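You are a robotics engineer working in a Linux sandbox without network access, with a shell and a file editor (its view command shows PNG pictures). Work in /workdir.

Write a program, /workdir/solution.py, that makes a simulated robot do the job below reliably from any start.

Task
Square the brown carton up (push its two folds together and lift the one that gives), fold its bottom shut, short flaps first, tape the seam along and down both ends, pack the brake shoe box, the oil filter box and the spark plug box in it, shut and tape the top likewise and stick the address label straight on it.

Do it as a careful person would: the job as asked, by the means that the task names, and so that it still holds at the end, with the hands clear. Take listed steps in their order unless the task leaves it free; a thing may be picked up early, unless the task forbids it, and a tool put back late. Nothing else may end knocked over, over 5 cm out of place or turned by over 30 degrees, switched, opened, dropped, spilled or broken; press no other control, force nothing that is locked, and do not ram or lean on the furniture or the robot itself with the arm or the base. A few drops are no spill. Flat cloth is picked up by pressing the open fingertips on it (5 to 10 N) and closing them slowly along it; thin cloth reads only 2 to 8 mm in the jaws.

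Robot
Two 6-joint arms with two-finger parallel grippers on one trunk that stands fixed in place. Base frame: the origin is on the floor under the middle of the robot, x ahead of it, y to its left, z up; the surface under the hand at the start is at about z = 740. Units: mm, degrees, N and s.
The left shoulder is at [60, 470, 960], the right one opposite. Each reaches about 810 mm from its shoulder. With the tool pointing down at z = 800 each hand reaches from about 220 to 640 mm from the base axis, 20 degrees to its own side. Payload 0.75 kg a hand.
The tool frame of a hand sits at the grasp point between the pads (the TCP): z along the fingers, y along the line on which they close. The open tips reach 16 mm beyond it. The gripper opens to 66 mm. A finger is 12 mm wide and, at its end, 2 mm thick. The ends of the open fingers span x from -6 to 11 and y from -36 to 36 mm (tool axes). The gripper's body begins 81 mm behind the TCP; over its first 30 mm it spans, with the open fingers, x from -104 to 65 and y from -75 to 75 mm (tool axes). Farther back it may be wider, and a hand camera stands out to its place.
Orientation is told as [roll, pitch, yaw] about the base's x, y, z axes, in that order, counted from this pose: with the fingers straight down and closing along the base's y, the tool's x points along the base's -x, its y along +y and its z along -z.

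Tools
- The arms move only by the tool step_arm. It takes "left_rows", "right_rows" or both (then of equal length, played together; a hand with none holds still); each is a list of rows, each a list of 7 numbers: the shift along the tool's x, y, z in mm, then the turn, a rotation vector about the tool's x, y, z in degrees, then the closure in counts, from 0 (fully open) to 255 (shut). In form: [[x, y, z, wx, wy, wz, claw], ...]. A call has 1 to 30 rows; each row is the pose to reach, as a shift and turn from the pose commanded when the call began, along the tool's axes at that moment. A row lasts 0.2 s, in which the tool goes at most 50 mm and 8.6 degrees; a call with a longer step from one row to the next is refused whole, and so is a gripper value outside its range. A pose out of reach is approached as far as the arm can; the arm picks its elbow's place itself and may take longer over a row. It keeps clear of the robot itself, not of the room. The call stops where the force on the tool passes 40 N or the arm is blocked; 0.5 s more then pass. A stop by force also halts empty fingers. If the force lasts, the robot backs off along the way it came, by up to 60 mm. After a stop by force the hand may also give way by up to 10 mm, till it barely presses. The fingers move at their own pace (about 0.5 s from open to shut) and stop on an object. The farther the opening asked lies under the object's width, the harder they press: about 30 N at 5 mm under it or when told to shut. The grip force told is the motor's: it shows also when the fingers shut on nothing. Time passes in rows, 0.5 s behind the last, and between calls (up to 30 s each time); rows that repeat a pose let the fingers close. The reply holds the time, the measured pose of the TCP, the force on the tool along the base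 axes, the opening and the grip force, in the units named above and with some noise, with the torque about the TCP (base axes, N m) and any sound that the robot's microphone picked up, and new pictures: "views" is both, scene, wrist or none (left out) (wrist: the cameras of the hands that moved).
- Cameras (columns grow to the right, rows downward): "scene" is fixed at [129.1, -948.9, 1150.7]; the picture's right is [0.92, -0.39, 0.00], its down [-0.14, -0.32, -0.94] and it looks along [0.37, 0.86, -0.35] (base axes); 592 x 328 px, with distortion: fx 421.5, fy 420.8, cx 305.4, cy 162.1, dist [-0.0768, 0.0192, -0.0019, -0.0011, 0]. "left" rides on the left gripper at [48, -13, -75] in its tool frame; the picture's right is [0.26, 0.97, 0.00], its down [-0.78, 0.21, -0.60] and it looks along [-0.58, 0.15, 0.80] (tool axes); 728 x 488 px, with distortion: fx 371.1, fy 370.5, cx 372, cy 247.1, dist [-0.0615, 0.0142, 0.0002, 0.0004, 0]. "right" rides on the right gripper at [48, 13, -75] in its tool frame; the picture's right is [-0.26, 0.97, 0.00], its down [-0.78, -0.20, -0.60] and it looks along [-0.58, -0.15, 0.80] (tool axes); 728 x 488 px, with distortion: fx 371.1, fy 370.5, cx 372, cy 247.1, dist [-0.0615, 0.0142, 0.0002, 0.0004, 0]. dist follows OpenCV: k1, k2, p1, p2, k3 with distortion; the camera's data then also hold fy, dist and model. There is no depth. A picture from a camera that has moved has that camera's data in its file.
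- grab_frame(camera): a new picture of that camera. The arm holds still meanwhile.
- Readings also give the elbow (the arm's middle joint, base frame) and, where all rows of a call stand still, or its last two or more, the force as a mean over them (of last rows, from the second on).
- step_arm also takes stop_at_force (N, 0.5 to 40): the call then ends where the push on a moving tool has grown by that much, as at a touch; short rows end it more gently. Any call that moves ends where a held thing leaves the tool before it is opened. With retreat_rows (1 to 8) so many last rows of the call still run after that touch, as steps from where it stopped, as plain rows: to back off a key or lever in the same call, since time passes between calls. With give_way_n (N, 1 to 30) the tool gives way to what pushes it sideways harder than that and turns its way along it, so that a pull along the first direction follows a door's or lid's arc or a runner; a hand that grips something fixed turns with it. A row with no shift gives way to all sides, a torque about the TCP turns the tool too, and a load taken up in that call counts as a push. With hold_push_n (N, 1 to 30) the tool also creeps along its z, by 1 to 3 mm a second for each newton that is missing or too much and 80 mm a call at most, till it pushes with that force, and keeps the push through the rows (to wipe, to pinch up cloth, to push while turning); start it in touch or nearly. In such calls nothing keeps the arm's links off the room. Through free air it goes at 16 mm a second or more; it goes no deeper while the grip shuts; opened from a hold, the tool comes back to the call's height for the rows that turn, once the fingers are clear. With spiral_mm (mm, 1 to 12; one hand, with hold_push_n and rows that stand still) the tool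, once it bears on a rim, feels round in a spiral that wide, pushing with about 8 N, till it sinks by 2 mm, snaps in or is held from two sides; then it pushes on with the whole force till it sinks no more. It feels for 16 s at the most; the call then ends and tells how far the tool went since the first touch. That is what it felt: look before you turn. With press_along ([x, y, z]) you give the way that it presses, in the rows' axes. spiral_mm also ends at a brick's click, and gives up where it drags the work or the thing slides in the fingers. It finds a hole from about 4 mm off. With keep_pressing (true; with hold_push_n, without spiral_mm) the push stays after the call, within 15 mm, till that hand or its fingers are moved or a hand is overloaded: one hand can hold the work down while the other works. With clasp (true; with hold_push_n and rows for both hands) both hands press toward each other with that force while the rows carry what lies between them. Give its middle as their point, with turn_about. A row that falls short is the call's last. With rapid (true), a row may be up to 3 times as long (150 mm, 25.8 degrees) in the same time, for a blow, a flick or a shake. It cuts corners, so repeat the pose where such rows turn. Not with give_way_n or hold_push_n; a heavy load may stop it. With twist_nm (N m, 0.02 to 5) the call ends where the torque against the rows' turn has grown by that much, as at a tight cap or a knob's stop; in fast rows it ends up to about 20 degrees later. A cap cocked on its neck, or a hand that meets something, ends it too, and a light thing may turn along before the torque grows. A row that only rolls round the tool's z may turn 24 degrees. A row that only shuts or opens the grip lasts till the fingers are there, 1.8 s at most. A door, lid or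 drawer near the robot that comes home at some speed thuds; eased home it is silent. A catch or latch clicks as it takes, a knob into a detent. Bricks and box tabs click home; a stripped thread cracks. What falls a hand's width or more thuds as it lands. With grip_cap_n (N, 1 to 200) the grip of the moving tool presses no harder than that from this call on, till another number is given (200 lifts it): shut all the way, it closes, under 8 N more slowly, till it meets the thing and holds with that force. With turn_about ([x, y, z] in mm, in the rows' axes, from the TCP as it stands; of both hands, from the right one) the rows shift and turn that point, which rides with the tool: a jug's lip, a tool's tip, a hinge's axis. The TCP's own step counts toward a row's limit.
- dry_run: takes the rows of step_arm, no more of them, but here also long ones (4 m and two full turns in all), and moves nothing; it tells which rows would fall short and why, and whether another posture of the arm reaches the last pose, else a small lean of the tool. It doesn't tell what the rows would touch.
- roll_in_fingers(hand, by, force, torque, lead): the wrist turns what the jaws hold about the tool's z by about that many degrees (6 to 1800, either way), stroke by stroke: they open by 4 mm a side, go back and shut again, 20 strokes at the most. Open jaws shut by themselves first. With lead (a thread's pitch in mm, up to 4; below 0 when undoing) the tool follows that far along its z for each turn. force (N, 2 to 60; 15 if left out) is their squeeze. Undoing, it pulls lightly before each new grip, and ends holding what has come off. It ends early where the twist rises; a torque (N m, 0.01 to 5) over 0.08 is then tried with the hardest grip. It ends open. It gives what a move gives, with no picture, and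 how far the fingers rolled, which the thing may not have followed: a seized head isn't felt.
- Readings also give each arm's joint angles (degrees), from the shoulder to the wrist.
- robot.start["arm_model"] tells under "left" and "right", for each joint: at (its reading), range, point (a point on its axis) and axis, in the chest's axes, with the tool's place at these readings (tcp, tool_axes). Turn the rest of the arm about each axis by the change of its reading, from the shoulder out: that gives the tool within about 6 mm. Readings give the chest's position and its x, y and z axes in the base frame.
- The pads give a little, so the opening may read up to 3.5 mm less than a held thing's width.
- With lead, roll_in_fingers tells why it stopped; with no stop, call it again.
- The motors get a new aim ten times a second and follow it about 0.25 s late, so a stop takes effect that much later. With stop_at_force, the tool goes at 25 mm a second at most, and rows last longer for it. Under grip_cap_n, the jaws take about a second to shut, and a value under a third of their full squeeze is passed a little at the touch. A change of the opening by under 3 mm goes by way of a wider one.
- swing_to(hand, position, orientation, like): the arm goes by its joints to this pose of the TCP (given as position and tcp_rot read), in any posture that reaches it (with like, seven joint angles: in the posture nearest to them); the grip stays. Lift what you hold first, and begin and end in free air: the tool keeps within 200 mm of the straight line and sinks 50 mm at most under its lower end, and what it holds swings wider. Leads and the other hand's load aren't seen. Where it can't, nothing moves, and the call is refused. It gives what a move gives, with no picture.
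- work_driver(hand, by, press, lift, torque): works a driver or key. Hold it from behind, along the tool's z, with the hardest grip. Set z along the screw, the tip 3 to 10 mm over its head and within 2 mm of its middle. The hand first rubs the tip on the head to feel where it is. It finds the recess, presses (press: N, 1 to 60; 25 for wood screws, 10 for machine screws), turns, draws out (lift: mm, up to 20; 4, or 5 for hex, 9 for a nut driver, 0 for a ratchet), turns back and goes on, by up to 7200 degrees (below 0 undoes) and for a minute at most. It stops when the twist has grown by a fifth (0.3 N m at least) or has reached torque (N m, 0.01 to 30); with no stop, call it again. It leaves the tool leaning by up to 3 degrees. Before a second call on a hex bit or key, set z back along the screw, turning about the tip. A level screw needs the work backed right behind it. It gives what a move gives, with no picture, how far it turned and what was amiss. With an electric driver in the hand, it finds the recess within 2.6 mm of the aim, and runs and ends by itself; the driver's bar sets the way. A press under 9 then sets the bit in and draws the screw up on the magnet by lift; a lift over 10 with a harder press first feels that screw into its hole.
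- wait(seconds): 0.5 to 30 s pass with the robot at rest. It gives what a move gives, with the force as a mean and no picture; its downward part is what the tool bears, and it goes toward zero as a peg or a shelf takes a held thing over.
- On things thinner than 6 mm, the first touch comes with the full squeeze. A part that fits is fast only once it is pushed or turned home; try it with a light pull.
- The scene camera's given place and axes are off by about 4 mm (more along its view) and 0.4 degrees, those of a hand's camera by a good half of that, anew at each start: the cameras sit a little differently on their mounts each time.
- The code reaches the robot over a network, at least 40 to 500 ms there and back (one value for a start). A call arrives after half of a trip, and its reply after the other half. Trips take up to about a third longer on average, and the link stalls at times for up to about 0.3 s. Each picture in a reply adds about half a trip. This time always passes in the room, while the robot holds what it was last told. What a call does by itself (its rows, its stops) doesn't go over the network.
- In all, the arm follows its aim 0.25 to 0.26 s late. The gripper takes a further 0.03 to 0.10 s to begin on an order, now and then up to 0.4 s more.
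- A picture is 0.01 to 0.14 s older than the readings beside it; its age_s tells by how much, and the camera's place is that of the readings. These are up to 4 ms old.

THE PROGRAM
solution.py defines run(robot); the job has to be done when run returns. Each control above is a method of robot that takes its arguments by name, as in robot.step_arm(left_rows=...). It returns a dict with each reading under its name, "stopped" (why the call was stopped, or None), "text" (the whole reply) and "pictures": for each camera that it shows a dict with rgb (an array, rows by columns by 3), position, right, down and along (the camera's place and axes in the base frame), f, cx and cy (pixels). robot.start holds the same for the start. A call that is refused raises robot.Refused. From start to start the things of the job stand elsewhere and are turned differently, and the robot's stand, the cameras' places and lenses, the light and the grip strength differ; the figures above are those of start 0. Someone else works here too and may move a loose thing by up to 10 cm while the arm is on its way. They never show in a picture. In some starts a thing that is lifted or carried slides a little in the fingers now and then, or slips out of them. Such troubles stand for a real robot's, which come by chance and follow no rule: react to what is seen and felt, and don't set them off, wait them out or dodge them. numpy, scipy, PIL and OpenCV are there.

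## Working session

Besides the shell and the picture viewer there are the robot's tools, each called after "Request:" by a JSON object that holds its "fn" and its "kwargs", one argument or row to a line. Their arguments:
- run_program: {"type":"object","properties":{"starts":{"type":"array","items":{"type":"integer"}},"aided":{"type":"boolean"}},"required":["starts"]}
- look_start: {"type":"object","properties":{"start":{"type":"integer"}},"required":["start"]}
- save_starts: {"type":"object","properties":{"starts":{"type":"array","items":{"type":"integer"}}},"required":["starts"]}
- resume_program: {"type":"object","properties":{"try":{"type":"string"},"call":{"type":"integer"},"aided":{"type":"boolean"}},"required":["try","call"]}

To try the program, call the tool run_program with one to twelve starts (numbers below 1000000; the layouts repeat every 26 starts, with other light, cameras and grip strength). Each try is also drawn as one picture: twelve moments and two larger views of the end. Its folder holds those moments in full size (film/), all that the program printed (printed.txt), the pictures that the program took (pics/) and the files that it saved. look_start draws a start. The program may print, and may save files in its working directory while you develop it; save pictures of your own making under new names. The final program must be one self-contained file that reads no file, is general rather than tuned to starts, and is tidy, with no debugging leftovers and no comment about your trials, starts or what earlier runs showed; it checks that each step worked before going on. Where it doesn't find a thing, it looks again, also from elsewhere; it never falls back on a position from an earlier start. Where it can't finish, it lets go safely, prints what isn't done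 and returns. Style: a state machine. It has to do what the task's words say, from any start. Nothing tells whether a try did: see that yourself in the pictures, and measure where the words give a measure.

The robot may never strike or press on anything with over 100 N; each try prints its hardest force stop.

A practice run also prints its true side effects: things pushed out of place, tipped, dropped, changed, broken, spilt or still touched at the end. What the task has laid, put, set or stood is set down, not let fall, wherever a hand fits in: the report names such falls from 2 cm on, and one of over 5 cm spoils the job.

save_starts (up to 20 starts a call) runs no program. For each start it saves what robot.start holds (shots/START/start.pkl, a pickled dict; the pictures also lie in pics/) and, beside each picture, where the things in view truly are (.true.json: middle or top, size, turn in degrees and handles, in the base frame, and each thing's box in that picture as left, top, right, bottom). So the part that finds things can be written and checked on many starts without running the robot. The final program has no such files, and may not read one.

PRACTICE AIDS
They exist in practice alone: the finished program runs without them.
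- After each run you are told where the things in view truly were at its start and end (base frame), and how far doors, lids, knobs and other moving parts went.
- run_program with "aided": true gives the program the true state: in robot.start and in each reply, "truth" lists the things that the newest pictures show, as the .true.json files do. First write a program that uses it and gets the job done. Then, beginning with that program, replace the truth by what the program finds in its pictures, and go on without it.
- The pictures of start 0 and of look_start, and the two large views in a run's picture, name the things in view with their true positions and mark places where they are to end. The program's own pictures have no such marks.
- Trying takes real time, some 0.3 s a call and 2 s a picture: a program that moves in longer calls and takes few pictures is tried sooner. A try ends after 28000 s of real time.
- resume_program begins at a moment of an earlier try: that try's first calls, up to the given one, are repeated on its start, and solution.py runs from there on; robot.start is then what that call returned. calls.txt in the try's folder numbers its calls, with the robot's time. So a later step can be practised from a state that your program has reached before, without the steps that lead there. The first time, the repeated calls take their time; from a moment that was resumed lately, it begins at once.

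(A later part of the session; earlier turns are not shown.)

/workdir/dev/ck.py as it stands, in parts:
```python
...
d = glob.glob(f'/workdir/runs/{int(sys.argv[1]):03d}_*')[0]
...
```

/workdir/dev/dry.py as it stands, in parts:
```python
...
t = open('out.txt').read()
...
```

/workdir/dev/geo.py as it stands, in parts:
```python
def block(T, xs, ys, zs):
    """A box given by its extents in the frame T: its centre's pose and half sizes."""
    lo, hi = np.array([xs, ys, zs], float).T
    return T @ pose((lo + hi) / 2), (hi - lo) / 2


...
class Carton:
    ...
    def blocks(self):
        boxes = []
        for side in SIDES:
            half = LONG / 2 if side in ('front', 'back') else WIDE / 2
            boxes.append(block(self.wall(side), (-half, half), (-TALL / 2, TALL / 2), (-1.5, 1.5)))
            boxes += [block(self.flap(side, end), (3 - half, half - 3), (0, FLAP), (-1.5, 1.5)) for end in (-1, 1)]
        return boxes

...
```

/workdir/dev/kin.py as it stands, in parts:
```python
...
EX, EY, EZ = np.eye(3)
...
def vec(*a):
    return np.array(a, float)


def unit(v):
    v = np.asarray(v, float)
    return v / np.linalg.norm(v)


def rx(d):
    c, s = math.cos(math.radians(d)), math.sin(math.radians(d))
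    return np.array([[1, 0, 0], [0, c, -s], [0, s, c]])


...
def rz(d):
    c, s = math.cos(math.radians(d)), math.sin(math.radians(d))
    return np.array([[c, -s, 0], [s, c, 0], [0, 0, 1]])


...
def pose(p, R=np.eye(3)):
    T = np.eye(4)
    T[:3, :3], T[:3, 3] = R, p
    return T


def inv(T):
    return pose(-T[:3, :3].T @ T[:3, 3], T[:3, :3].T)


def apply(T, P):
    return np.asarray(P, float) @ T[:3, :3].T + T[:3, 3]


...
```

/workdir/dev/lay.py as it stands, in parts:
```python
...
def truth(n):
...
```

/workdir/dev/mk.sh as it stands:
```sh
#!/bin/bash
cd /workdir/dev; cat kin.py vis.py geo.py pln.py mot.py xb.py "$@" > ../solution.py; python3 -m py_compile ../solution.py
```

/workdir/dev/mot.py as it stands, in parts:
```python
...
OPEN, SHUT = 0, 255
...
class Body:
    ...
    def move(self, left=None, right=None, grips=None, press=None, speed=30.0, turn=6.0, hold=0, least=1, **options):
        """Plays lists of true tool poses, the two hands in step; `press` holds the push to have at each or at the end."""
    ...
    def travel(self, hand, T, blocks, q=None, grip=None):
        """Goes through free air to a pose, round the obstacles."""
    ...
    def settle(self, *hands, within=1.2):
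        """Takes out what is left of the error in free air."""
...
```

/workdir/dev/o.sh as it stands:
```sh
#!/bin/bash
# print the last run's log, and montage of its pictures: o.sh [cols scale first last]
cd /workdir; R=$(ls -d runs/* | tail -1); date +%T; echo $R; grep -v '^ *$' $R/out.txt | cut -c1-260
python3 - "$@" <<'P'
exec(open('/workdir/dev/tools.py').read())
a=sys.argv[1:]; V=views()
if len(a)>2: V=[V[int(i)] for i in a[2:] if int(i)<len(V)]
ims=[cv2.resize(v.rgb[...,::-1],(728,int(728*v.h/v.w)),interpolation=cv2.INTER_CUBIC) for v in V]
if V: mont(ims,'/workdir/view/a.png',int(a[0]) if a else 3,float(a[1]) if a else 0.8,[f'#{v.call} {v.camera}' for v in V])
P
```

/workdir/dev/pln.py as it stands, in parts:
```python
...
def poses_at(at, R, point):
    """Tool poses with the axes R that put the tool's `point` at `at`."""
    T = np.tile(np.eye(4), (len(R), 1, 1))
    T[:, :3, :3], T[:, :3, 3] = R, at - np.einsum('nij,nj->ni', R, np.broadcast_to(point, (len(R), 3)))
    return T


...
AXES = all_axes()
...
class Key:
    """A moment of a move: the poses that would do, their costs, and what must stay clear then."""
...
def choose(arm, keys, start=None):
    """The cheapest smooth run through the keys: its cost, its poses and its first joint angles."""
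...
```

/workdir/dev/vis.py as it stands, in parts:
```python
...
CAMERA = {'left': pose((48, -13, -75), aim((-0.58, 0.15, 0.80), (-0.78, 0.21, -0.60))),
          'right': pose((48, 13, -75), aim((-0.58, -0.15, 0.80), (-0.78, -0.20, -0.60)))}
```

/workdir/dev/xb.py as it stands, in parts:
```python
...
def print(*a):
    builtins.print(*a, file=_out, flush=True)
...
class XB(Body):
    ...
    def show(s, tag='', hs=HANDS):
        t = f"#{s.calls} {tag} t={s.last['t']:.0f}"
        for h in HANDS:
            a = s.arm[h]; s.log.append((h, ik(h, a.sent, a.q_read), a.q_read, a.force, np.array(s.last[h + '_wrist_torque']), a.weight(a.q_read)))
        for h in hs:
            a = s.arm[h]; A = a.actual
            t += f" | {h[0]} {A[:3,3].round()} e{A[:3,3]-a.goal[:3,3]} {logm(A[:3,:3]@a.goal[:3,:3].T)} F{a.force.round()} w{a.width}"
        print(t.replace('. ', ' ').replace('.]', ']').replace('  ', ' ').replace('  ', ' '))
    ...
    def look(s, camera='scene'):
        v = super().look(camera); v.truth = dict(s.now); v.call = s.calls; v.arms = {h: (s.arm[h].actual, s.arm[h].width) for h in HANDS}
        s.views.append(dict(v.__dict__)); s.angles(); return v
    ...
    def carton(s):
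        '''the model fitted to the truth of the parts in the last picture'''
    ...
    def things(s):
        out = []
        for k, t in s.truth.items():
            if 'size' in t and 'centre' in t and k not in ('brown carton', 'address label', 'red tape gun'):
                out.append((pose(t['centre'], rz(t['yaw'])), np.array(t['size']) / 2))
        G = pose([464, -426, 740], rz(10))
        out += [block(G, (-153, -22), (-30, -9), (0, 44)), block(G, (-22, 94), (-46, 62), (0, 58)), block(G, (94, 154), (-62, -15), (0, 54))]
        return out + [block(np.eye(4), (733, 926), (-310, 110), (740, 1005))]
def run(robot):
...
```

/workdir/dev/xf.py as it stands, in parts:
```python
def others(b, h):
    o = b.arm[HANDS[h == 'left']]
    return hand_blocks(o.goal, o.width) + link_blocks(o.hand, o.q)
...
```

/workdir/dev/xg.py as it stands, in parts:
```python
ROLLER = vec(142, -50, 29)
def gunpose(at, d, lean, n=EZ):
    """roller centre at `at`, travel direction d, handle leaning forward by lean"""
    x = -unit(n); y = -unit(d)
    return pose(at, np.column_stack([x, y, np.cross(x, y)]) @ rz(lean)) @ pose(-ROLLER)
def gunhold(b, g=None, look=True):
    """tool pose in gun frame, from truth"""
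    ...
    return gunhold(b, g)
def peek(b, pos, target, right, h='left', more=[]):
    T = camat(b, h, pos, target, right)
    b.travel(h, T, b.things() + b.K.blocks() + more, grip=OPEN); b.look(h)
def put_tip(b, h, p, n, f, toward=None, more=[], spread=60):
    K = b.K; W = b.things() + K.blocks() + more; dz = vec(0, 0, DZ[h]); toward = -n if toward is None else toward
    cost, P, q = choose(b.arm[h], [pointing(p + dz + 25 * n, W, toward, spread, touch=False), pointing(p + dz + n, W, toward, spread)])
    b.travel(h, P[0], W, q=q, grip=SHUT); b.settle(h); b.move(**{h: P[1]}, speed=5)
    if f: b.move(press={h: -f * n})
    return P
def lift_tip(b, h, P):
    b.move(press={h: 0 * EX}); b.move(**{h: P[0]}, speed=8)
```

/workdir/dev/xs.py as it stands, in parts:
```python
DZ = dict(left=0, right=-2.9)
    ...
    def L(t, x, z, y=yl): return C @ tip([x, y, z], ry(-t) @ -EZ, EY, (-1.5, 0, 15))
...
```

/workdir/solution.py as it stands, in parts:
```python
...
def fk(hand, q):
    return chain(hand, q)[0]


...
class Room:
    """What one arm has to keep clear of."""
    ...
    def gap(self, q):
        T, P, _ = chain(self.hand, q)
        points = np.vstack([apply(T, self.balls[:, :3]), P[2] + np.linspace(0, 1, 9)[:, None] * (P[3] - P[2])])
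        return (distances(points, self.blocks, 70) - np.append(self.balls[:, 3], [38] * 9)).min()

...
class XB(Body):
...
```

View /workdir/runs/042_start11/film.png

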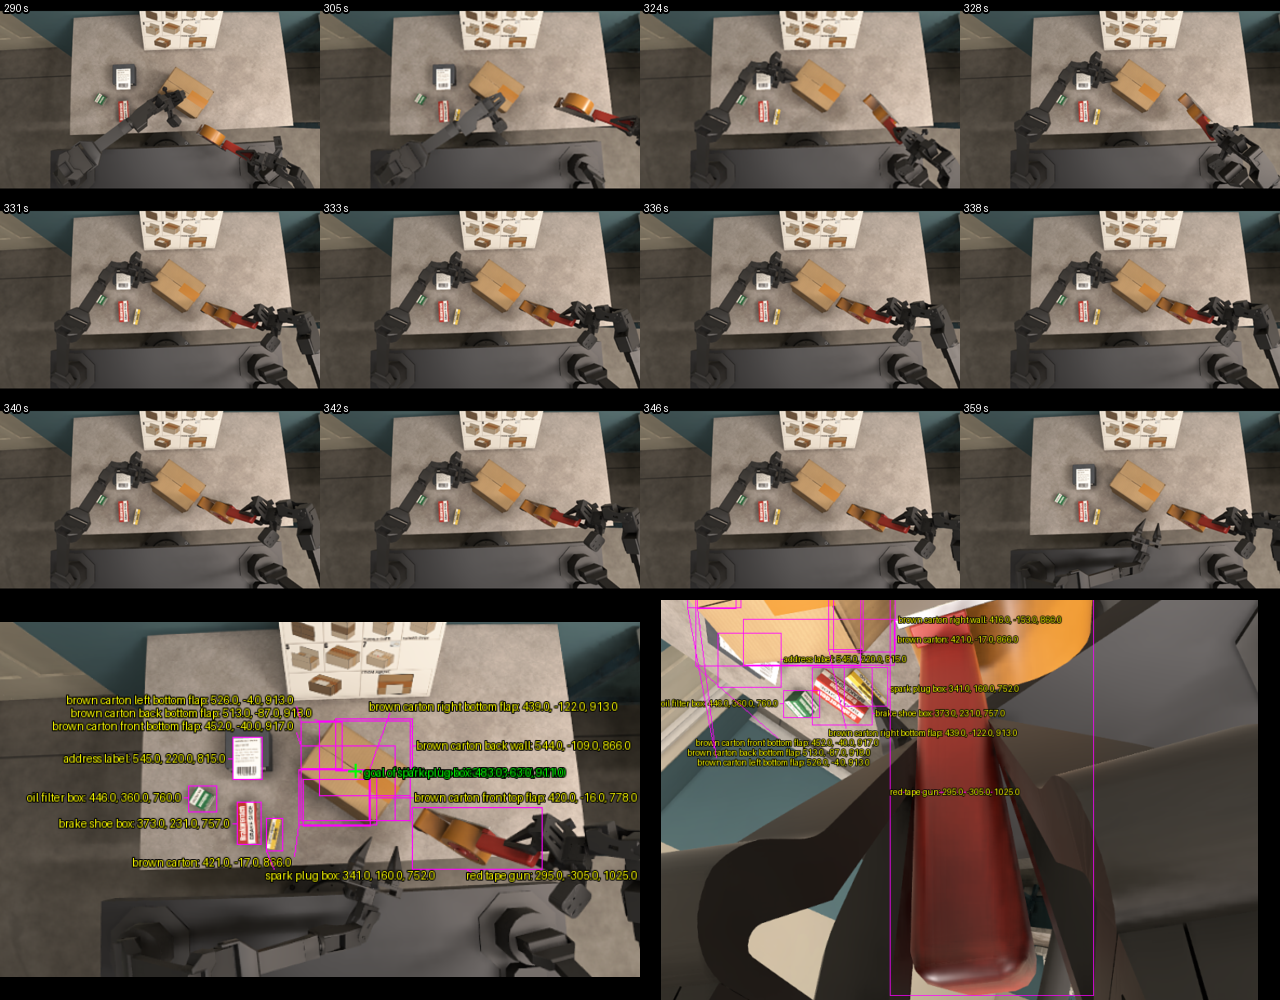

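```bash
cd /workdir/dev; python3 - <<'E'
s=open('xb.py').read()
s=s.replace("        return out + [block(np.eye(4), (733, 926)","        L = s.truth.get('address label')\n        if L: out.append(block(pose([*L['centre'][:2], 740], rz(0)), (-58, 90), (-62, 62), (0, 78)))\n        return out + [block(np.eye(4), (733, 926)")
open('xb.py','w').write(s)
s=open('xg.py').read()
i=s.index('def peek'); j=s.index('def put_tip')
s=s[:i]+'''def gunblocks(b):
    G = b.right.goal @ inv(b.v['H'])
    return [block(G, (-153, -22), (-30, -9), (14, 44)), block(G, (-22, 94), (-46, 62), (0, 58)), block(G, (94, 154), (-62, -15), (0, 54))]
def peek(b, target, frm, h='left', more=[], dist=(200, 260), spread=40):
    W = b.things() + b.K.blocks() + more + others(b, h)
    C = AXES @ CAMERA[h][:3, :3] @ rx(14); along = C[:, :, 2]
    off = np.degrees(np.arccos(np.clip(along @ -unit(frm), -1, 1))); k = off < spread
    P = np.concatenate([poses_at(0 * EX, AXES[k], CAMERA[h][:3, 3]) for d in dist])
    P[:, :3, 3] += np.concatenate([target - d * along[k] for d in dist])
    cost, T, q = choose(b.arm[h], [Key(P, W, np.tile(4 * (off[k] / spread) ** 2, len(dist)), 66, False)])
    print('peek', cost)
    assert b.travel(h, T[0], W, q=q, grip=OPEN); b.look(h)
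'''+s[j:]
s=s.replace("    b.travel(h, P[0], W, q=q, grip=SHUT); b.settle(h)","    assert b.travel(h, P[0], W, q=q, grip=SHUT); b.settle(h)")
open('xg.py','w').write(s)
E
cat > e_a.py <<'E'
def exp(b):
    b.look(); K = b.carton(); H = gunhold(b, look=False); b.v['H'] = H
    X = K.T[:3, 0]; top = K.T[2, 3] + 52.3; c = K.T[:3, 3]; N = np.cross(EZ, X)
    def at(x, z, lean): return pose([0, 0, DZ['right']]) @ gunpose(vec(*(c + x * X)[:2], top + z), X, lean) @ H
    def rep(t): b.show(t); b.look(); b.carton(); return gunhold(b, look=False)
    P = put_tip(b, 'left', c - 112.5 * X + 25 * EZ, -X, 0, toward=X - EZ)
    b.move(right=[pose([0, 0, 40]) @ b.right.goal, at(150, 70, 50), at(45, 40, 58)], speed=12); b.settle('right'); H = rep('before'); b.v['H'] = H
    b.right.point = apply(inv(H), ROLLER)
    b.move(right=at(45, 25, 58), speed=6); b.settle('right'); H = rep('before'); b.v['H'] = H
    b.move(right=at(45, 2, 58), speed=4); rep('touch')
    b.move(right=at(100, 2, 58), speed=4); rep('100')
    b.move(right=[at(113, 2, 60), at(119, -3, 62)], press=dict(left=3 * X), speed=2); rep('edge')
    for z in (-12, -30, -48):
        b.move(right=at(121, z, 62), press=dict(left=5 * X), speed=3); rep(f'{z}')
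    b.move(right=at(128, -48, 62), press=dict(left=0 * X), speed=3); rep('eased')
    lift_tip(b, 'left', P)
    peek(b, c + 112 * X + 25 * EZ, X * .5 - N + .4 * EZ, more=gunblocks(b))
E
python3 ck.py 41 173; ./mk.sh ck_state.py xs.py xc.py xf.py xg.py e_a.py && python3 dry.py 11; cat /tmp/dry/out.txt | tail -5 | cut -c1-200;  python3 -c "
import pickle;s=pickle.load(open('/workdir/shots/11/start.pkl','rb'))
import json;d=json.load(open('/workdir/shots/11/pics/000_scene.true.json'));d=d if isinstance(d,list) else d['things']
print([t for t in d if 'label' in t['name'] or 'feed' in t['name']])"
```

```text
/workdir/runs/041_start11
DRY: ok
#200 -48 t=42 | l [491 -19 912] e[-24.7 -20.9 13.5] [-0.7 -1.3 -3.2] F[ 6 -8 -2] w0.0 | r [ 258 -355 1007] e[-1 1.7 0.9] [0.7 0.3 0.4] F[-1 4 -9] w0.0
     K [ 445.3 -101.9  866.3] X [-59. -81.   0.] Y [  -0.   -0. -100.] res 0.7
#202 eased t=44 | l [513 0 912] e[-2.7 -1.3 13.2] [-0.5 -1.5 -0.5] F[ 6 -8 -2] w0.0 | r [ 252 -361 1006] e[-3.1 1.7 -0.4] [-0.1 0.2 0.9] F[-1 4 -9] w0.0
     K [ 445.3 -101.9  866.3] X [-59. -81.   0.] Y [  -0.   -0. -100.] res 0.7
peek 0.9818454024742352
[{'name': 'address label', 'centre': [545.0, 220.0, 815.0], 'size': [76.0, 114.0, 0.0], 'yaw': -90.0, 'tilt': 0, 'foot_top_z': [814.0, 816.0], 'box': [215, 106, 242, 145]}, {'name': 'label feeder', 'centre': [571.0, 220.0, 777.0], 'size': [120.0, 118.0, 75.0], 'yaw': -90.0, 'tilt': 0, 'foot_top_z': [740.0, 815.0], 'box': [208, 97, 252, 139]}]
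```

```bash
cd /workdir; cat > /tmp/a.py <<'E'
import os,pickle,glob
os.chdir('/tmp/dry')
src=open('/workdir/runs/042_start11/solution.py').read()
exec(src)
st=pickle.load(open('/workdir/runs/042_start11/states.pkl','rb'))
c=pickle.loads(st[175]); builtins.print([k for k in c['truth'] if 'flap' not in k])
class B: truth=c['truth']
W=XB.things(B)
for k in (176,177,178):
    a=pickle.loads(st[k])['arms']['left']
    for nm,q in (('goal',a['q']),('act',a['q_read']+a['offset'])):
        T=fk('left',q)
        builtins.print(k,nm,T[:3,3].round(),'x',T[:3,0].round(2),'y',T[:3,1].round(2),Room('left',W,a['width']).gap(q), apply(T,(-115,0,-120)).round())
E
python3 /tmp/a.py
```

```text
['brown carton', 'brake shoe box', 'inside', 'oil filter box', 'spark plug box', 'address label', 'back wall', 'left wall', 'label feeder', 'red tape gun', 'right wall', 'leaflet']
176 goal [379. -23. 947.] x [0.8 0.6 0. ] y [ 0.5 -0.8  0.2] 32.0 [ 267.  -66. 1062.]
176 act [382. -23. 963.] x [0.8 0.6 0. ] y [ 0.5 -0.8  0.2] 32.0 [ 268.  -64. 1076.]
177 goal [492.  49. 863.] x [-0.5  0.5 -0.7] y [ 0.8 -0.1 -0.6] 21.126134512524235 [587. 101. 989.]
177 act [510.  50. 930.] x [-0.5  0.4 -0.8] y [ 0.8 -0.1 -0.5] 32.0 [ 596.  118. 1054.]
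178 goal [512.  49. 932.] x [-0.5  0.4 -0.8] y [ 0.8 -0.1 -0.5] 32.0 [ 597.  119. 1056.]
178 act [510.  49. 931.] x [-0.5  0.4 -0.8] y [ 0.8 -0.1 -0.5] 32.0 [ 596.  119. 1055.]
```

```bash
cd /workdir/dev; python3 - <<'E'
s=open('xb.py').read()
i=s.index("        L = s.truth.get('address label')"); j=s.index("        return out + [block(np.eye(4), (733")
open('xb.py','w').write(s[:i]+s[j:])
E
./mk.sh ck_state.py xs.py xc.py xf.py xg.py e_a.py && python3 dry.py 11
```

```text
DRY: ok
```

Request:
{"fn": "resume_program", "kwargs": {
  "try": "041_start11",
  "call": 173,
  "aided": true
}}

```text
start 11: the program ran to its end; ended at 344 s after 30 calls; force stops 0; side effects: pk gun is still touched; picture: runs/043_start11/film.png
truly, at the start (base frame, mm): brown carton middle [440.0, -25.0, 742.0], turned -90.0 degrees; brake shoe box middle [375.0, 225.0, 757.0], turned 0.0 degrees; brown carton inside top [395.0, -25.0, 818.0], turned -90.0 degrees; oil filter box middle [446.0, 360.0, 760.0], turned 148.0 degrees; spark plug box middle [341.0, 160.0, 752.0], turned 167.0 degrees; address label middle [545.0, 220.0, 815.0], turned -90.0 degrees; brown carton front bottom flap middle [351.0, -25.0, 742.0], turned to 0.0 degrees (shut 90.0, open 0.0); brown carton back bottom flap middle [351.0, -175.0, 751.0], turned to 0.0 degrees (shut 90.0, open 0.0); brown carton left bottom flap middle [355.0, 10.0, 748.0], turned to 0.0 degrees (shut 90.0, open 0.0); brown carton back wall middle [440.0, -175.0, 751.0], turned to 178.0 degrees (shut 90.0, open 0.0); brown carton left wall middle [440.0, 10.0, 748.0], turned to 2.0 degrees (shut 90.0, open 0.0); label feeder middle [571.0, 220.0, 777.0], turned -90.0 degrees; brown carton front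 top flap middle [529.0, -25.0, 742.0], turned to 0.0 degrees (shut 90.0, open 0.0); brown carton left top flap middle [525.0, 10.0, 748.0], turned to 0.0 degrees (shut 90.0, open 0.0); brown carton back top flap middle [529.0, -175.0, 751.0], turned to 0.0 degrees (shut 90.0, open 0.0); red tape gun middle [464.0, -426.0, 769.0], turned 10.0 degrees
truly, at the end (base frame, mm): brown carton middle [377.0, -64.0, 866.0], turned -126.0 degrees; brake shoe box middle [373.0, 231.0, 757.0], turned 2.0 degrees; brown carton inside top [439.0, -109.0, 911.0], turned -126.0 degrees; oil filter box middle [446.0, 360.0, 760.0], turned 148.0 degrees; spark plug box middle [341.0, 160.0, 752.0], turned 167.0 degrees; address label middle [545.0, 220.0, 815.0], turned -90.0 degrees; brown carton right bottom flap middle [396.0, -170.0, 913.0], turned to 89.7 degrees (shut 90.0, open 0.0); red tape gun middle [317.0, -281.0, 1014.0], turned 54.0 degrees; brown carton right wall middle [373.0, -201.0, 866.0], turned to 89.2 degrees (shut 90.0, open 0.0); brown carton front bottom flap middle [407.0, -86.0, 918.0], turned to 88.9 degrees (shut 90.0, open 0.0); brown carton back bottom flap middle [469.0, -133.0, 918.0], turned to 89.2 degrees (shut 90.0, open 0.0); brown carton right top flap middle [373.0, -200.0, 781.0], turned to -0.0 degrees (shut 90.0, open 0.0); brown carton front top flap middle [377.0, -65.0, 778.0], turned to 1.4 degrees (shut 90.0, open 0.0); brown carton left bottom flap middle [481.0, -50.0, 913.0], turned to 89.6 degrees (shut 90.0, open 0.0); brown carton back wall middle [500.0, -155.0, 866.0], turned to 90.8 degrees (shut 90.0, open 0.0); brown carton back top flap middle [500.0, -156.0, 778.0], turned to -0.4 degrees (shut 90.0, open 0.0)
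truly, parts that move: brown carton front bottom flap turns from 90 (shut) to 0 (open) degrees: 0 at the start, 0 to 88.9 on the way, 88.9 at the end; brown carton back bottom flap turns from 90 (shut) to 0 (open) degrees: 0 at the start, 0 to 89.5 on the way, 89.2 at the end; brown carton left bottom flap turns from 90 (shut) to 0 (open) degrees: 0 at the start, 0 to 89.7 on the way, 89.6 at the end; brown carton back wall turns from 90 (shut) to 0 (open) degrees: 178 at the start, 90.8 to 178 on the way, 90.8 at the end; brown carton left wall turns from 90 (shut) to 0 (open) degrees: 2 at the start, 2 to 2 on the way, 2 at the end; brown carton front top flap turns from 90 (shut) to 0 (open) degrees: 0 at the start, 0 to 2.1 on the way, 1.4 at the end; brown carton left top flap turns from 90 (shut) to 0 (open) degrees: 0 at the start, 0 to 0 on the way, 0 at the end; brown carton back top flap turns from 90 (shut) to 0 (open) degrees: 0 at the start, -0.4 to 0 on the way, -0.4 at the end
```

```bash
cd /workdir; dev/o.sh 3 0.8 3 4 5 8 9 10 | grep -v "bB=\|^     K" 
```

```text
08:31:33
runs/043_start11
     gun beta 81 play -5.9 tcp [-103.6  -17.2   34.1] roller in K [227.7 -99.7  78. ]
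#180 before t=310 | l [517 3 898] e[ 1.3 2 -0.7] [-0 0.4 0.6] F[11 -5 -3] w0.0 | r [ 311 -296 1114] e[ 0.7 -0.4 0.2] [ 0 -0 -0] F[-0 -1 -2] w22.6
     gun beta 81 play -5.8 tcp [-102.7  -12.2   33. ] roller in K [ 46.  -85.7   1.9]
#184 before t=314 | l [517 3 898] e[ 1 1.9 -0.3] [-0 0.4 0.5] F[10 -4 -3] w0.0 | r [ 311 -292 1104] e[-0.2 -0.2 1.2] [ 0 -0.2 0.3] F[-0 2 -8] w22.6
     gun beta 81 play -5.7 tcp [-102.2  -13.    32.8] roller in K [ 42.  -77.   -0.8]
#186 touch t=316 | l [517 3 899] e[ 1 1.8 -0 ] [-0 0.4 0.6] F[ 7 -4 -4] w0.0 | r [ 310 -290 1083] e[-1 1.9 4.7] [ 0.8 -0.5 -0 ] F[ 0 -1 2] w21.9
     gun beta 80 play -3.3 tcp [-101.5  -11.9   32.7] roller in K [ 33.8 -66.2   0.8]
#188 100 t=320 | l [516 3 900] e[0.8 1.6 0.8] [-0.1 0.3 0.6] F[ 6 -2 -2] w0.0 | r [ 280 -335 1081] e[1.2 0.8 2.5] [0.2 0 0.2] F[6 1 1] w21.8
     gun beta 80 play -2.0 tcp [-102.2  -12.5   33.5] roller in K [ 85.6 -66.2   2.5]
#190 edge t=326 | l [511 -2 901] e[-5.1 -3.8 2.4] [-0.3 0.2 -0.2] F[12 -4 -3] w0.0 | r [ 263 -358 1062] e[1.9 1.9 1.8] [ 1.1 -0.1 0.1] F[2 2 2] w21.8
     gun beta 80 play -1.7 tcp [-102.5  -13.3   33.3] roller in K [ 93.  -65.7   1.2]
#192 -12 t=327 | l [509 -4 902] e[-6.3 -5.1 3.2] [-0.5 0.3 -0.2] F[ 4 2 -1] w0.0 | r [ 262 -360 1056] e[1.9 2.4 5 ] [ 1.6 -0.5 0.1] F[1 1 4] w21.8
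     gun beta 80 play -1.1 tcp [-101.9  -13.7   34. ] roller in K [ 90.  -65.1   2.5]
TXT heard: rip
#194 -30 t=330 | l [509 -4 903] e[-7.1 -5.8 3.8] [-0.6 0.3 -0.4] F[ 5 2 -1] w0.0 | r [ 265 -361 1042] e[5.4 1.1 8.4] [ 2 -1 -0.5] F[-0 -2 5] w21.9
     gun beta 81 play 2.6 tcp [-101.9  -12.6   33.1] roller in K [ 79.9 -65.8   4. ]
#196 -48 t=332 | l [508 -5 903] e[-7.3 -6.1 4.2] [-0.6 0.3 -0.5] F[ 4 1 -3] w0.0 | r [ 266 -360 1025] e[ 5.7 1.8 10 ] [ 2.2 -1.4 -0.4] F[0 0 7] w22.8
     gun beta 82 play 6.4 tcp [-101.   -12.4   32.9] roller in K [ 72.4 -65.6   2.9]
#198 eased t=334 | l [512 -1 903] e[-3.7 -2.5 3.7] [-0.4 -0.2 -0.2] F[ 4 -3 -2] w0.0 | r [ 261 -365 1025] e[4.8 2.6 9.7] [ 1.8 -1.6 -0.4] F[5 1 5] w22.8
     gun beta 81 play 6.5 tcp [-100.7  -12.7   33.5] roller in K [ 83.4 -66.3   3.1]
peek 0.9818454024742352
```

View /workdir/view/a.png

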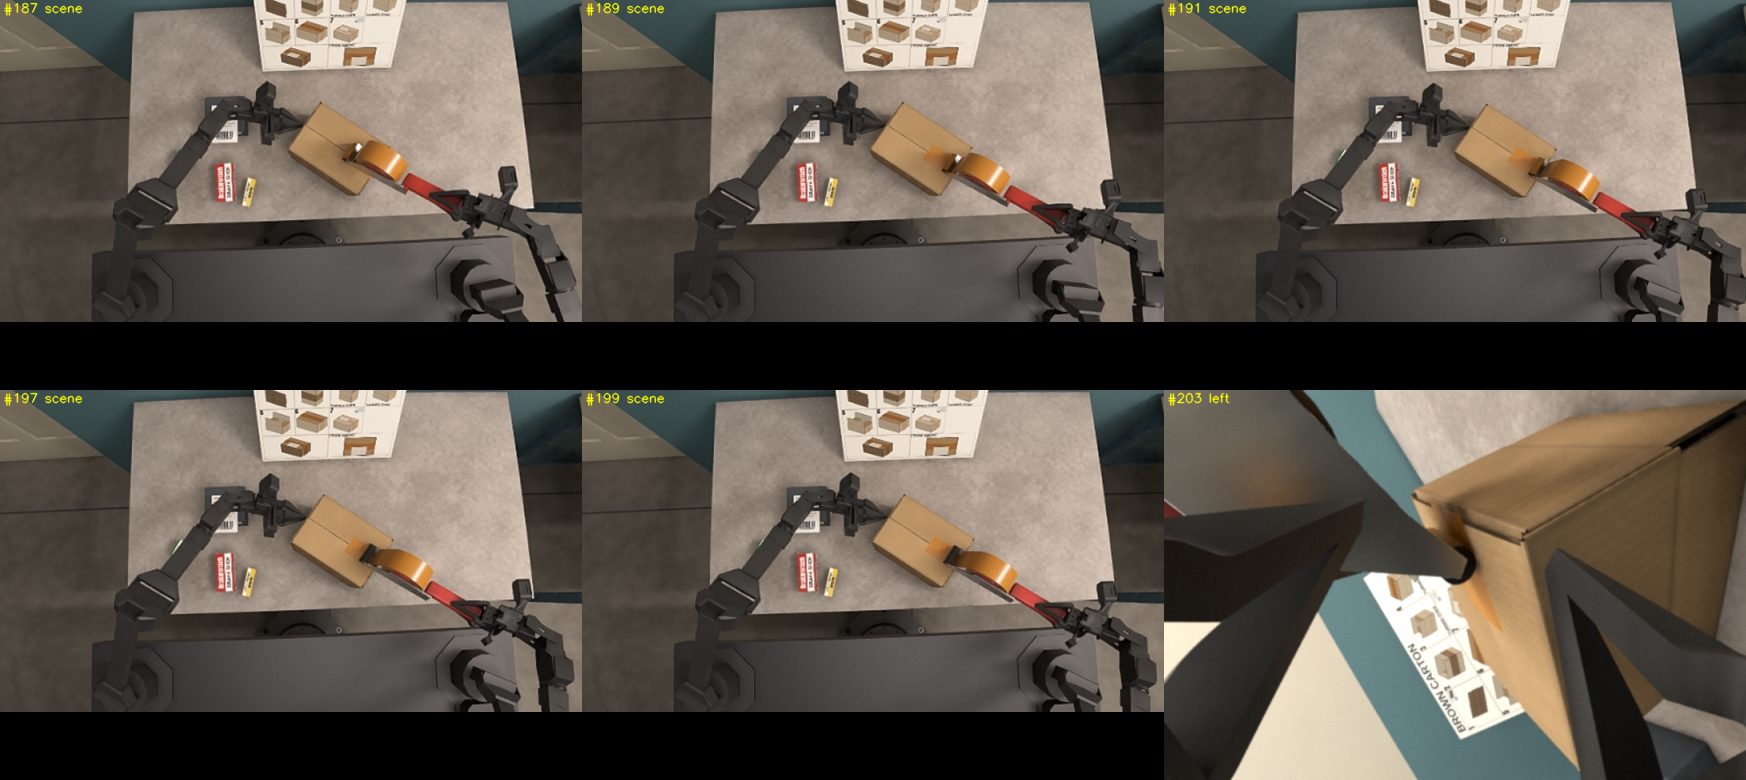

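```bash
cd /workdir/dev; cat > e_a.py <<'E'
def exp(b):
    def rep(t):
        b.show(t); b.look(); b.carton(); b.v['H'] = gunhold(b, look=False); b.right.point = apply(inv(b.v['H']), ROLLER)
    b.v['H'] = gunhold(b); K = b.carton(); X = K.T[:3, 0]; N = np.cross(EZ, X)
    def at(x, z, lean): return gunpose(b.K.T[:3, 3] + x * X + (52.3 + z) * EZ, X, lean) @ b.v['H']
    b.right.point = apply(inv(b.v['H']), ROLLER)
    b.move(right=at(84, 13, 64), press=dict(right=-6 * EZ), speed=4); rep('start')
    b.move(right=at(108, 13, 64), speed=4); rep('108')
    for a in (20, 45, 70, 90):
        n = math.sin(math.radians(a)) * X + math.cos(math.radians(a)) * EZ
        b.move(right=at(113 + 12.5 * n @ X, 12.5 * n[2] - a / 30, 64), press=dict(right=-6 * n, left=(6 * n @ X + 0) * X), speed=3); rep(f'a{a}')
    for z in (-12, -30, -48):
        b.move(right=at(125, z, 64), speed=3); rep(f'{z}')
    b.move(press=dict(left=0 * X, right=0 * X), speed=3); rep('eased')
    b.move(left=pose(-25 * X) @ b.left.goal, speed=8); c = b.K.T[:3, 3]
    peek(b, c + 112 * X + 25 * EZ, X * .7 - N + .2 * EZ, more=gunblocks(b))
E
python3 ck.py 43 199; ./mk.sh ck_state.py xs.py xc.py xf.py xg.py e_a.py && python3 dry.py 11
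```

```text
/workdir/runs/043_start11
DRY: ok
```

Request:
{"fn": "resume_program", "kwargs": {
  "try": "043_start11",
  "call": 199,
  "aided": true
}}

```text
start 11: the program ran to its end; ended at 367 s after 24 calls; force stops 0; side effects: pk gun is still touched; picture: runs/044_start11/film.png
truly, at the start (base frame, mm): brown carton middle [440.0, -25.0, 742.0], turned -90.0 degrees; brake shoe box middle [375.0, 225.0, 757.0], turned 0.0 degrees; brown carton inside top [395.0, -25.0, 818.0], turned -90.0 degrees; oil filter box middle [446.0, 360.0, 760.0], turned 148.0 degrees; spark plug box middle [341.0, 160.0, 752.0], turned 167.0 degrees; address label middle [545.0, 220.0, 815.0], turned -90.0 degrees; brown carton front bottom flap middle [351.0, -25.0, 742.0], turned to 0.0 degrees (shut 90.0, open 0.0); brown carton back bottom flap middle [351.0, -175.0, 751.0], turned to 0.0 degrees (shut 90.0, open 0.0); brown carton left bottom flap middle [355.0, 10.0, 748.0], turned to 0.0 degrees (shut 90.0, open 0.0); brown carton back wall middle [440.0, -175.0, 751.0], turned to 178.0 degrees (shut 90.0, open 0.0); brown carton left wall middle [440.0, 10.0, 748.0], turned to 2.0 degrees (shut 90.0, open 0.0); label feeder middle [571.0, 220.0, 777.0], turned -90.0 degrees; brown carton front top flap middle [529.0, -25.0, 742.0], turned to 0.0 degrees (shut 90.0, open 0.0); brown carton left top flap middle [525.0, 10.0, 748.0], turned to 0.0 degrees (shut 90.0, open 0.0); brown carton back top flap middle [529.0, -175.0, 751.0], turned to 0.0 degrees (shut 90.0, open 0.0); red tape gun middle [464.0, -426.0, 769.0], turned 10.0 degrees
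truly, at the end (base frame, mm): brown carton middle [371.0, -73.0, 866.0], turned -125.0 degrees; brake shoe box middle [373.0, 231.0, 757.0], turned 2.0 degrees; brown carton inside top [434.0, -116.0, 911.0], turned -125.0 degrees; oil filter box middle [446.0, 360.0, 760.0], turned 148.0 degrees; spark plug box middle [341.0, 160.0, 752.0], turned 167.0 degrees; address label middle [545.0, 220.0, 815.0], turned -90.0 degrees; red tape gun middle [296.0, -302.0, 976.0], turned 55.0 degrees; brown carton right wall middle [370.0, -209.0, 866.0], turned to 89.1 degrees (shut 90.0, open 0.0); brown carton right bottom flap middle [392.0, -178.0, 913.0], turned to 89.6 degrees (shut 90.0, open 0.0); brown carton front bottom flap middle [403.0, -94.0, 918.0], turned to 88.6 degrees (shut 90.0, open 0.0); brown carton right top flap middle [370.0, -209.0, 782.0], turned to -0.0 degrees (shut 90.0, open 0.0); brown carton back bottom flap middle [465.0, -140.0, 918.0], turned to 89.1 degrees (shut 90.0, open 0.0); brown carton front top flap middle [372.0, -73.0, 778.0], turned to 1.0 degrees (shut 90.0, open 0.0); brown carton back wall middle [496.0, -162.0, 866.0], turned to 90.9 degrees (shut 90.0, open 0.0); brown carton left bottom flap middle [476.0, -57.0, 913.0], turned to 89.6 degrees (shut 90.0, open 0.0)
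truly, parts that move: brown carton front bottom flap turns from 90 (shut) to 0 (open) degrees: 0 at the start, 0 to 88.8 on the way, 88.6 at the end; brown carton back bottom flap turns from 90 (shut) to 0 (open) degrees: 0 at the start, 0 to 89.5 on the way, 89.1 at the end; brown carton left bottom flap turns from 90 (shut) to 0 (open) degrees: 0 at the start, 0 to 89.7 on the way, 89.6 at the end; brown carton back wall turns from 90 (shut) to 0 (open) degrees: 178 at the start, 90.8 to 178 on the way, 90.9 at the end; brown carton left wall turns from 90 (shut) to 0 (open) degrees: 2 at the start, 2 to 2 on the way, 2 at the end; brown carton front top flap turns from 90 (shut) to 0 (open) degrees: 0 at the start, 0 to 2.1 on the way, 1 at the end; brown carton left top flap turns from 90 (shut) to 0 (open) degrees: 0 at the start, 0 to 0 on the way, 0 at the end; brown carton back top flap turns from 90 (shut) to 0 (open) degrees: 0 at the start, 0 to 0 on the way, 0 at the end
```

```bash
cd /workdir; dev/o.sh 2 1 6 9 10 11 | grep -v "bB=" 
```

```text
08:35:21
runs/044_start11
     gun beta 81 play 6.5 tcp [-100.7  -12.7   33.5] roller in K [ 83.4 -66.3   3.1]
     K [ 438.5 -109.7  866.3] X [-58. -81.  -0.] Y [  -0.    0. -100.] res 0.7
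#201 start t=339 | l [512 -1 903] e[-3.8 -2.3 4.2] [-0.4 -0.2 -0.2] F[ 3 -2 -1] w0.0 | r [ 277 -345 1073] e[ 2.1 -0.6 1.1] [ 0.4 -0.3 -0.5] F[-3 -1 -1] w22.8
     K [ 438.5 -109.7  866.3] X [-58. -81.  -0.] Y [  -0.    0. -100.] res 0.7
     gun beta 81 play 6.5 tcp [-101.5  -11.3   34.1] roller in K [ 82.1 -66.4   2.6]
TXT heard: rip
#203 108 t=341 | l [512 -1 903] e[-3.7 -2.2 4.4] [-0.4 -0.2 -0.2] F[ 3 -3 -2] w0.0 | r [ 263 -365 1073] e[ 1.1 -0.5 0.2] [ 0.2 0.1 -0.3] F[4 0 4] w22.8
     K [ 438.3 -109.6  866.3] X [-58. -81.  -0.] Y [  -0.    0. -100.] res 0.7
     gun beta 81 play 6.3 tcp [-101.7  -11.8   33.5] roller in K [107.5 -65.3   3. ]
#205 a20 t=343 | l [510 -3 903] e[-5.9 -4.6 4.1] [-0.6 -0 -0.3] F[ 5 -2 -1] w0.0 | r [ 253 -373 1064] e[-2 -1.1 -6.9] [-0.8 1 0.1] F[2 1 0] w22.1
     K [ 436.1 -112.3  866.3] X [-58. -81.   0.] Y [  -0.    0. -100.] res 0.5
     gun beta 81 play -2.5 tcp [-103.8  -13.6   33. ] roller in K [140.8 -23.7  -0.3]
#207 a45 t=345 | l [504 -8 903] e[-12.1 -9 4.1] [-0.4 0.3 -1.1] F[-7 6 -1] w0.0 | r [ 248 -380 1062] e[-0.7 -0.6 -4.5] [-0.2 1.2 0.3] F[-1 -1 -1] w22.4
     K [ 432.5 -116.   866.7] X [-58. -82.  -0.] Y [   0.    0. -100.] res 0.7
     gun beta 80 play -5.0 tcp [-104.1  -15.    33.4] roller in K [125.2 -44.3  -3.4]
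#209 a70 t=347 | l [503 -9 903] e[-13 -10.5 4.4] [-0.3 0.1 -1.3] F[-4 7 -1] w0.0 | r [ 244 -386 1058] e[ 0.9 0.9 -2.6] [0.3 0.6 0.2] F[-1 -1 -2] w22.8
     K [ 432.3 -117.8  866.8] X [-57. -82.  -0.] Y [   0.    0. -100.] res 0.6
     gun beta 81 play -6.4 tcp [-104.6  -15.3   32.9] roller in K [124.9 -46.6  -5.4]
TXT heard: rip
#211 a90 t=349 | l [503 -9 903] e[-12.8 -10.5 4.5] [-0.3 0.1 -1.2] F[-5 8 -0] w0.0 | r [ 242 -388 1052] e[ 0.4 1.1 -3 ] [0.2 0.6 0.5] F[-1 -2 -1] w22.8
     K [ 432.6 -118.1  866.9] X [-57. -82.  -0.] Y [   0.    0. -100.] res 0.6
     gun beta 80 play -6.5 tcp [-104.2  -16.3   33.4] roller in K [124.7 -46.7  -4.6]
#213 -12 t=351 | l [503 -9 903] e[-12.3 -10.5 4.5] [-0.3 -0 -1.1] F[ 0 4 -1] w0.0 | r [ 242 -389 1044] e[-0.4 0.9 -1.2] [0.3 0.4 0.4] F[-2 -4 0] w22.8
     K [ 433.2 -117.9  866.9] X [-57. -82.  -0.] Y [   0.    0. -100.] res 0.8
     gun beta 81 play -6.7 tcp [-104.3  -15.4   33. ] roller in K [125.6 -38.   -7.5]
TXT heard: rip
#215 -30 t=353 | l [504 -9 904] e[-12 -10.4 4.7] [-0.3 -0 -1.1] F[ 1 4 -2] w0.0 | r [ 242 -388 1027] e[-0.9 1.1 -1.4] [0.1 0.6 0.9] F[-2 -4 -0] w22.8
     K [ 433.5 -117.7  867. ] X [-57. -82.  -0.] Y [   0.    0. -100.] res 0.6
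     gun beta 80 play -6.6 tcp [-104.3  -15.8   33.1] roller in K [125.2 -21.   -8.1]
TXT heard: rip
#217 -48 t=356 | l [504 -9 904] e[-11.8 -10.3 4.9] [-0.3 -0 -1.1] F[ 1 3 -1] w0.0 | r [ 243 -388 1009] e[ 0.2 1.4 -1.1] [-0 0.6 0.8] F[-4 -6 1] w22.8
     K [ 433.6 -117.6  867.2] X [-57. -82.  -1.] Y [   0.    1. -100.] res 0.5
     gun beta 81 play -6.5 tcp [-103.4  -16.4   33.2] roller in K [124.8  -4.2  -7.5]
#219 eased t=358 | l [512 -1 905] e[-4 -2 5.9] [-0.5 0.2 -0.3] F[-6 3 0] w0.0 | r [ 243 -388 1008] e[-0.4 1.5 -2.2] [0.1 0.5 0.9] F[-1 -1 -1] w22.8
     K [ 433.8 -117.4  866.3] X [-57. -82.   0.] Y [  -0.   -0. -100.] res 0.7
     gun beta 81 play -5.9 tcp [-104.6  -15.7   32.6] roller in K [123.   -4.3  -8.5]
peek 1.1114603791639954
```

View /workdir/view/a.png

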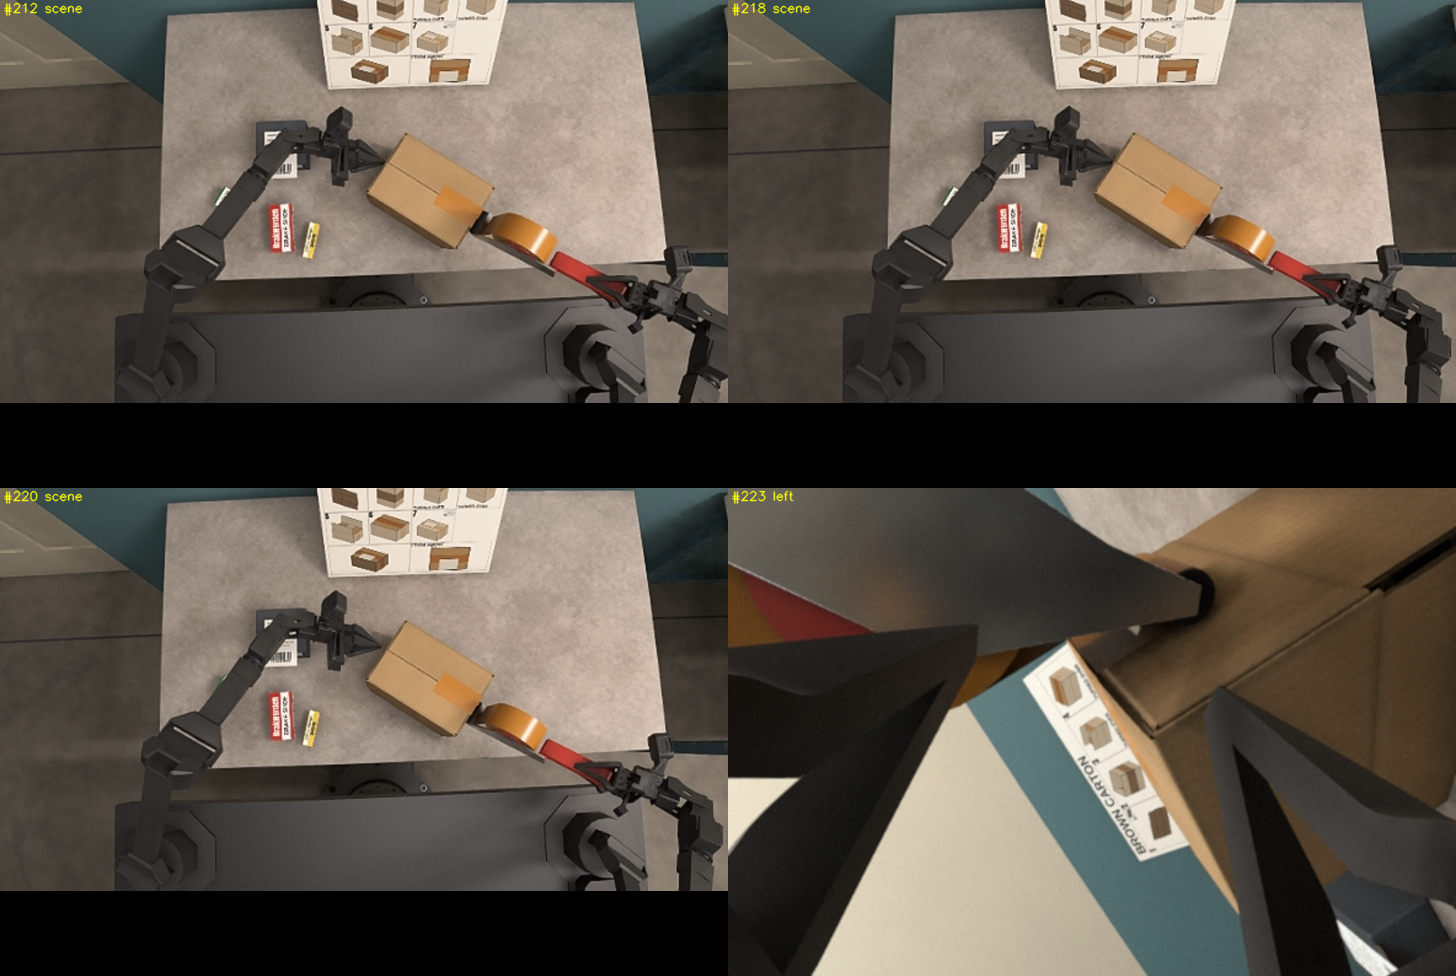

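```bash
cd /workdir/dev
cat > e_a.py <<'E'
def exp(b):
    def rep(t):
        b.show(t, ['right']); b.look(); b.carton(); b.v['H'] = gunhold(b, look=False); b.right.point = apply(inv(b.v['H']), ROLLER)
    b.v['H'] = gunhold(b); K = b.carton(); X = K.T[:3, 0]; N = np.cross(EZ, X)
    def at(x, z, lean): return gunpose(b.K.T[:3, 3] + x * X + (52.3 + z) * EZ, X, lean) @ b.v['H']
    b.move(press=dict(left=3 * X, right=-3 * X))
    for lean in (54, 46, 40, 34, 26):
        off = max(12, -26.6 * math.sin(math.radians(lean - 90 + 19.8)))
        b.move(right=at(113 + off, -50, lean), speed=4, turn=2); rep(f'lean {lean}')
    b.move(press=dict(left=0 * X, right=0 * X), speed=3); rep('eased')
    b.move(right=at(160, -50, 26), speed=4); rep('off')
    b.move(right=at(200, 80, 26), speed=8); rep('up')
    b.move(left=pose(-25 * X) @ b.left.goal, speed=8); c = b.K.T[:3, 3]
    peek(b, c + 112 * X + 25 * EZ, X * 1.2 - N + .2 * EZ, more=gunblocks(b), spread=25)
E
python3 ck.py 44 218; ./mk.sh ck_state.py xs.py xc.py xf.py xg.py e_a.py && python3 dry.py 11
```

```text
/workdir/runs/044_start11
DRY: ok
```

Request:
{"fn": "resume_program", "kwargs": {
  "try": "044_start11",
  "call": 218,
  "aided": true
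}}

```text
start 11: the program ran to its end; ended at 393 s after 22 calls; force stops 0; side effects: pk gun is still touched; picture: runs/045_start11/film.png
truly, at the start (base frame, mm): brown carton middle [440.0, -25.0, 742.0], turned -90.0 degrees; brake shoe box middle [375.0, 225.0, 757.0], turned 0.0 degrees; brown carton inside top [395.0, -25.0, 818.0], turned -90.0 degrees; oil filter box middle [446.0, 360.0, 760.0], turned 148.0 degrees; spark plug box middle [341.0, 160.0, 752.0], turned 167.0 degrees; address label middle [545.0, 220.0, 815.0], turned -90.0 degrees; brown carton front bottom flap middle [351.0, -25.0, 742.0], turned to 0.0 degrees (shut 90.0, open 0.0); brown carton back bottom flap middle [351.0, -175.0, 751.0], turned to 0.0 degrees (shut 90.0, open 0.0); brown carton left bottom flap middle [355.0, 10.0, 748.0], turned to 0.0 degrees (shut 90.0, open 0.0); brown carton back wall middle [440.0, -175.0, 751.0], turned to 178.0 degrees (shut 90.0, open 0.0); brown carton left wall middle [440.0, 10.0, 748.0], turned to 2.0 degrees (shut 90.0, open 0.0); label feeder middle [571.0, 220.0, 777.0], turned -90.0 degrees; brown carton front top flap middle [529.0, -25.0, 742.0], turned to 0.0 degrees (shut 90.0, open 0.0); brown carton left top flap middle [525.0, 10.0, 748.0], turned to 0.0 degrees (shut 90.0, open 0.0); brown carton back top flap middle [529.0, -175.0, 751.0], turned to 0.0 degrees (shut 90.0, open 0.0); red tape gun middle [464.0, -426.0, 769.0], turned 10.0 degrees
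truly, at the end (base frame, mm): brown carton middle [377.0, -69.0, 866.0], turned -124.0 degrees; brake shoe box middle [373.0, 231.0, 757.0], turned 2.0 degrees; brown carton inside top [441.0, -112.0, 911.0], turned -124.0 degrees; oil filter box middle [446.0, 360.0, 760.0], turned 148.0 degrees; spark plug box middle [341.0, 160.0, 752.0], turned 167.0 degrees; address label middle [545.0, 220.0, 815.0], turned -90.0 degrees; red tape gun middle [320.0, -291.0, 1151.0], turned 55.0 degrees; brown carton right bottom flap middle [399.0, -174.0, 913.0], turned to 89.6 degrees (shut 90.0, open 0.0); brown carton right wall middle [377.0, -206.0, 866.0], turned to 89.1 degrees (shut 90.0, open 0.0); brown carton front bottom flap middle [409.0, -91.0, 918.0], turned to 88.6 degrees (shut 90.0, open 0.0); brown carton right top flap middle [377.0, -206.0, 782.0], turned to -0.0 degrees (shut 90.0, open 0.0); brown carton back bottom flap middle [472.0, -136.0, 918.0], turned to 89.0 degrees (shut 90.0, open 0.0); brown carton front top flap middle [378.0, -69.0, 778.0], turned to 1.0 degrees (shut 90.0, open 0.0); brown carton back wall middle [503.0, -157.0, 866.0], turned to 90.9 degrees (shut 90.0, open 0.0); brown carton left bottom flap middle [481.0, -52.0, 913.0], turned to 89.6 degrees (shut 90.0, open 0.0)
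truly, parts that move: brown carton front bottom flap turns from 90 (shut) to 0 (open) degrees: 0 at the start, 0 to 88.8 on the way, 88.6 at the end; brown carton back bottom flap turns from 90 (shut) to 0 (open) degrees: 0 at the start, 0 to 89.3 on the way, 89 at the end; brown carton left bottom flap turns from 90 (shut) to 0 (open) degrees: 0 at the start, 0 to 89.6 on the way, 89.6 at the end; brown carton back wall turns from 90 (shut) to 0 (open) degrees: 178 at the start, 90.8 to 178 on the way, 90.9 at the end; brown carton left wall turns from 90 (shut) to 0 (open) degrees: 2 at the start, 2 to 89.2 on the way, 89.1 at the end; brown carton front top flap turns from 90 (shut) to 0 (open) degrees: 0 at the start, 0 to 1.4 on the way, 1 at the end; brown carton left top flap turns from 90 (shut) to 0 (open) degrees: 0 at the start, 0 to 0 on the way, 0 at the end; brown carton back top flap turns from 90 (shut) to 0 (open) degrees: 0 at the start, -0.4 to 0 on the way, 0 at the end
```

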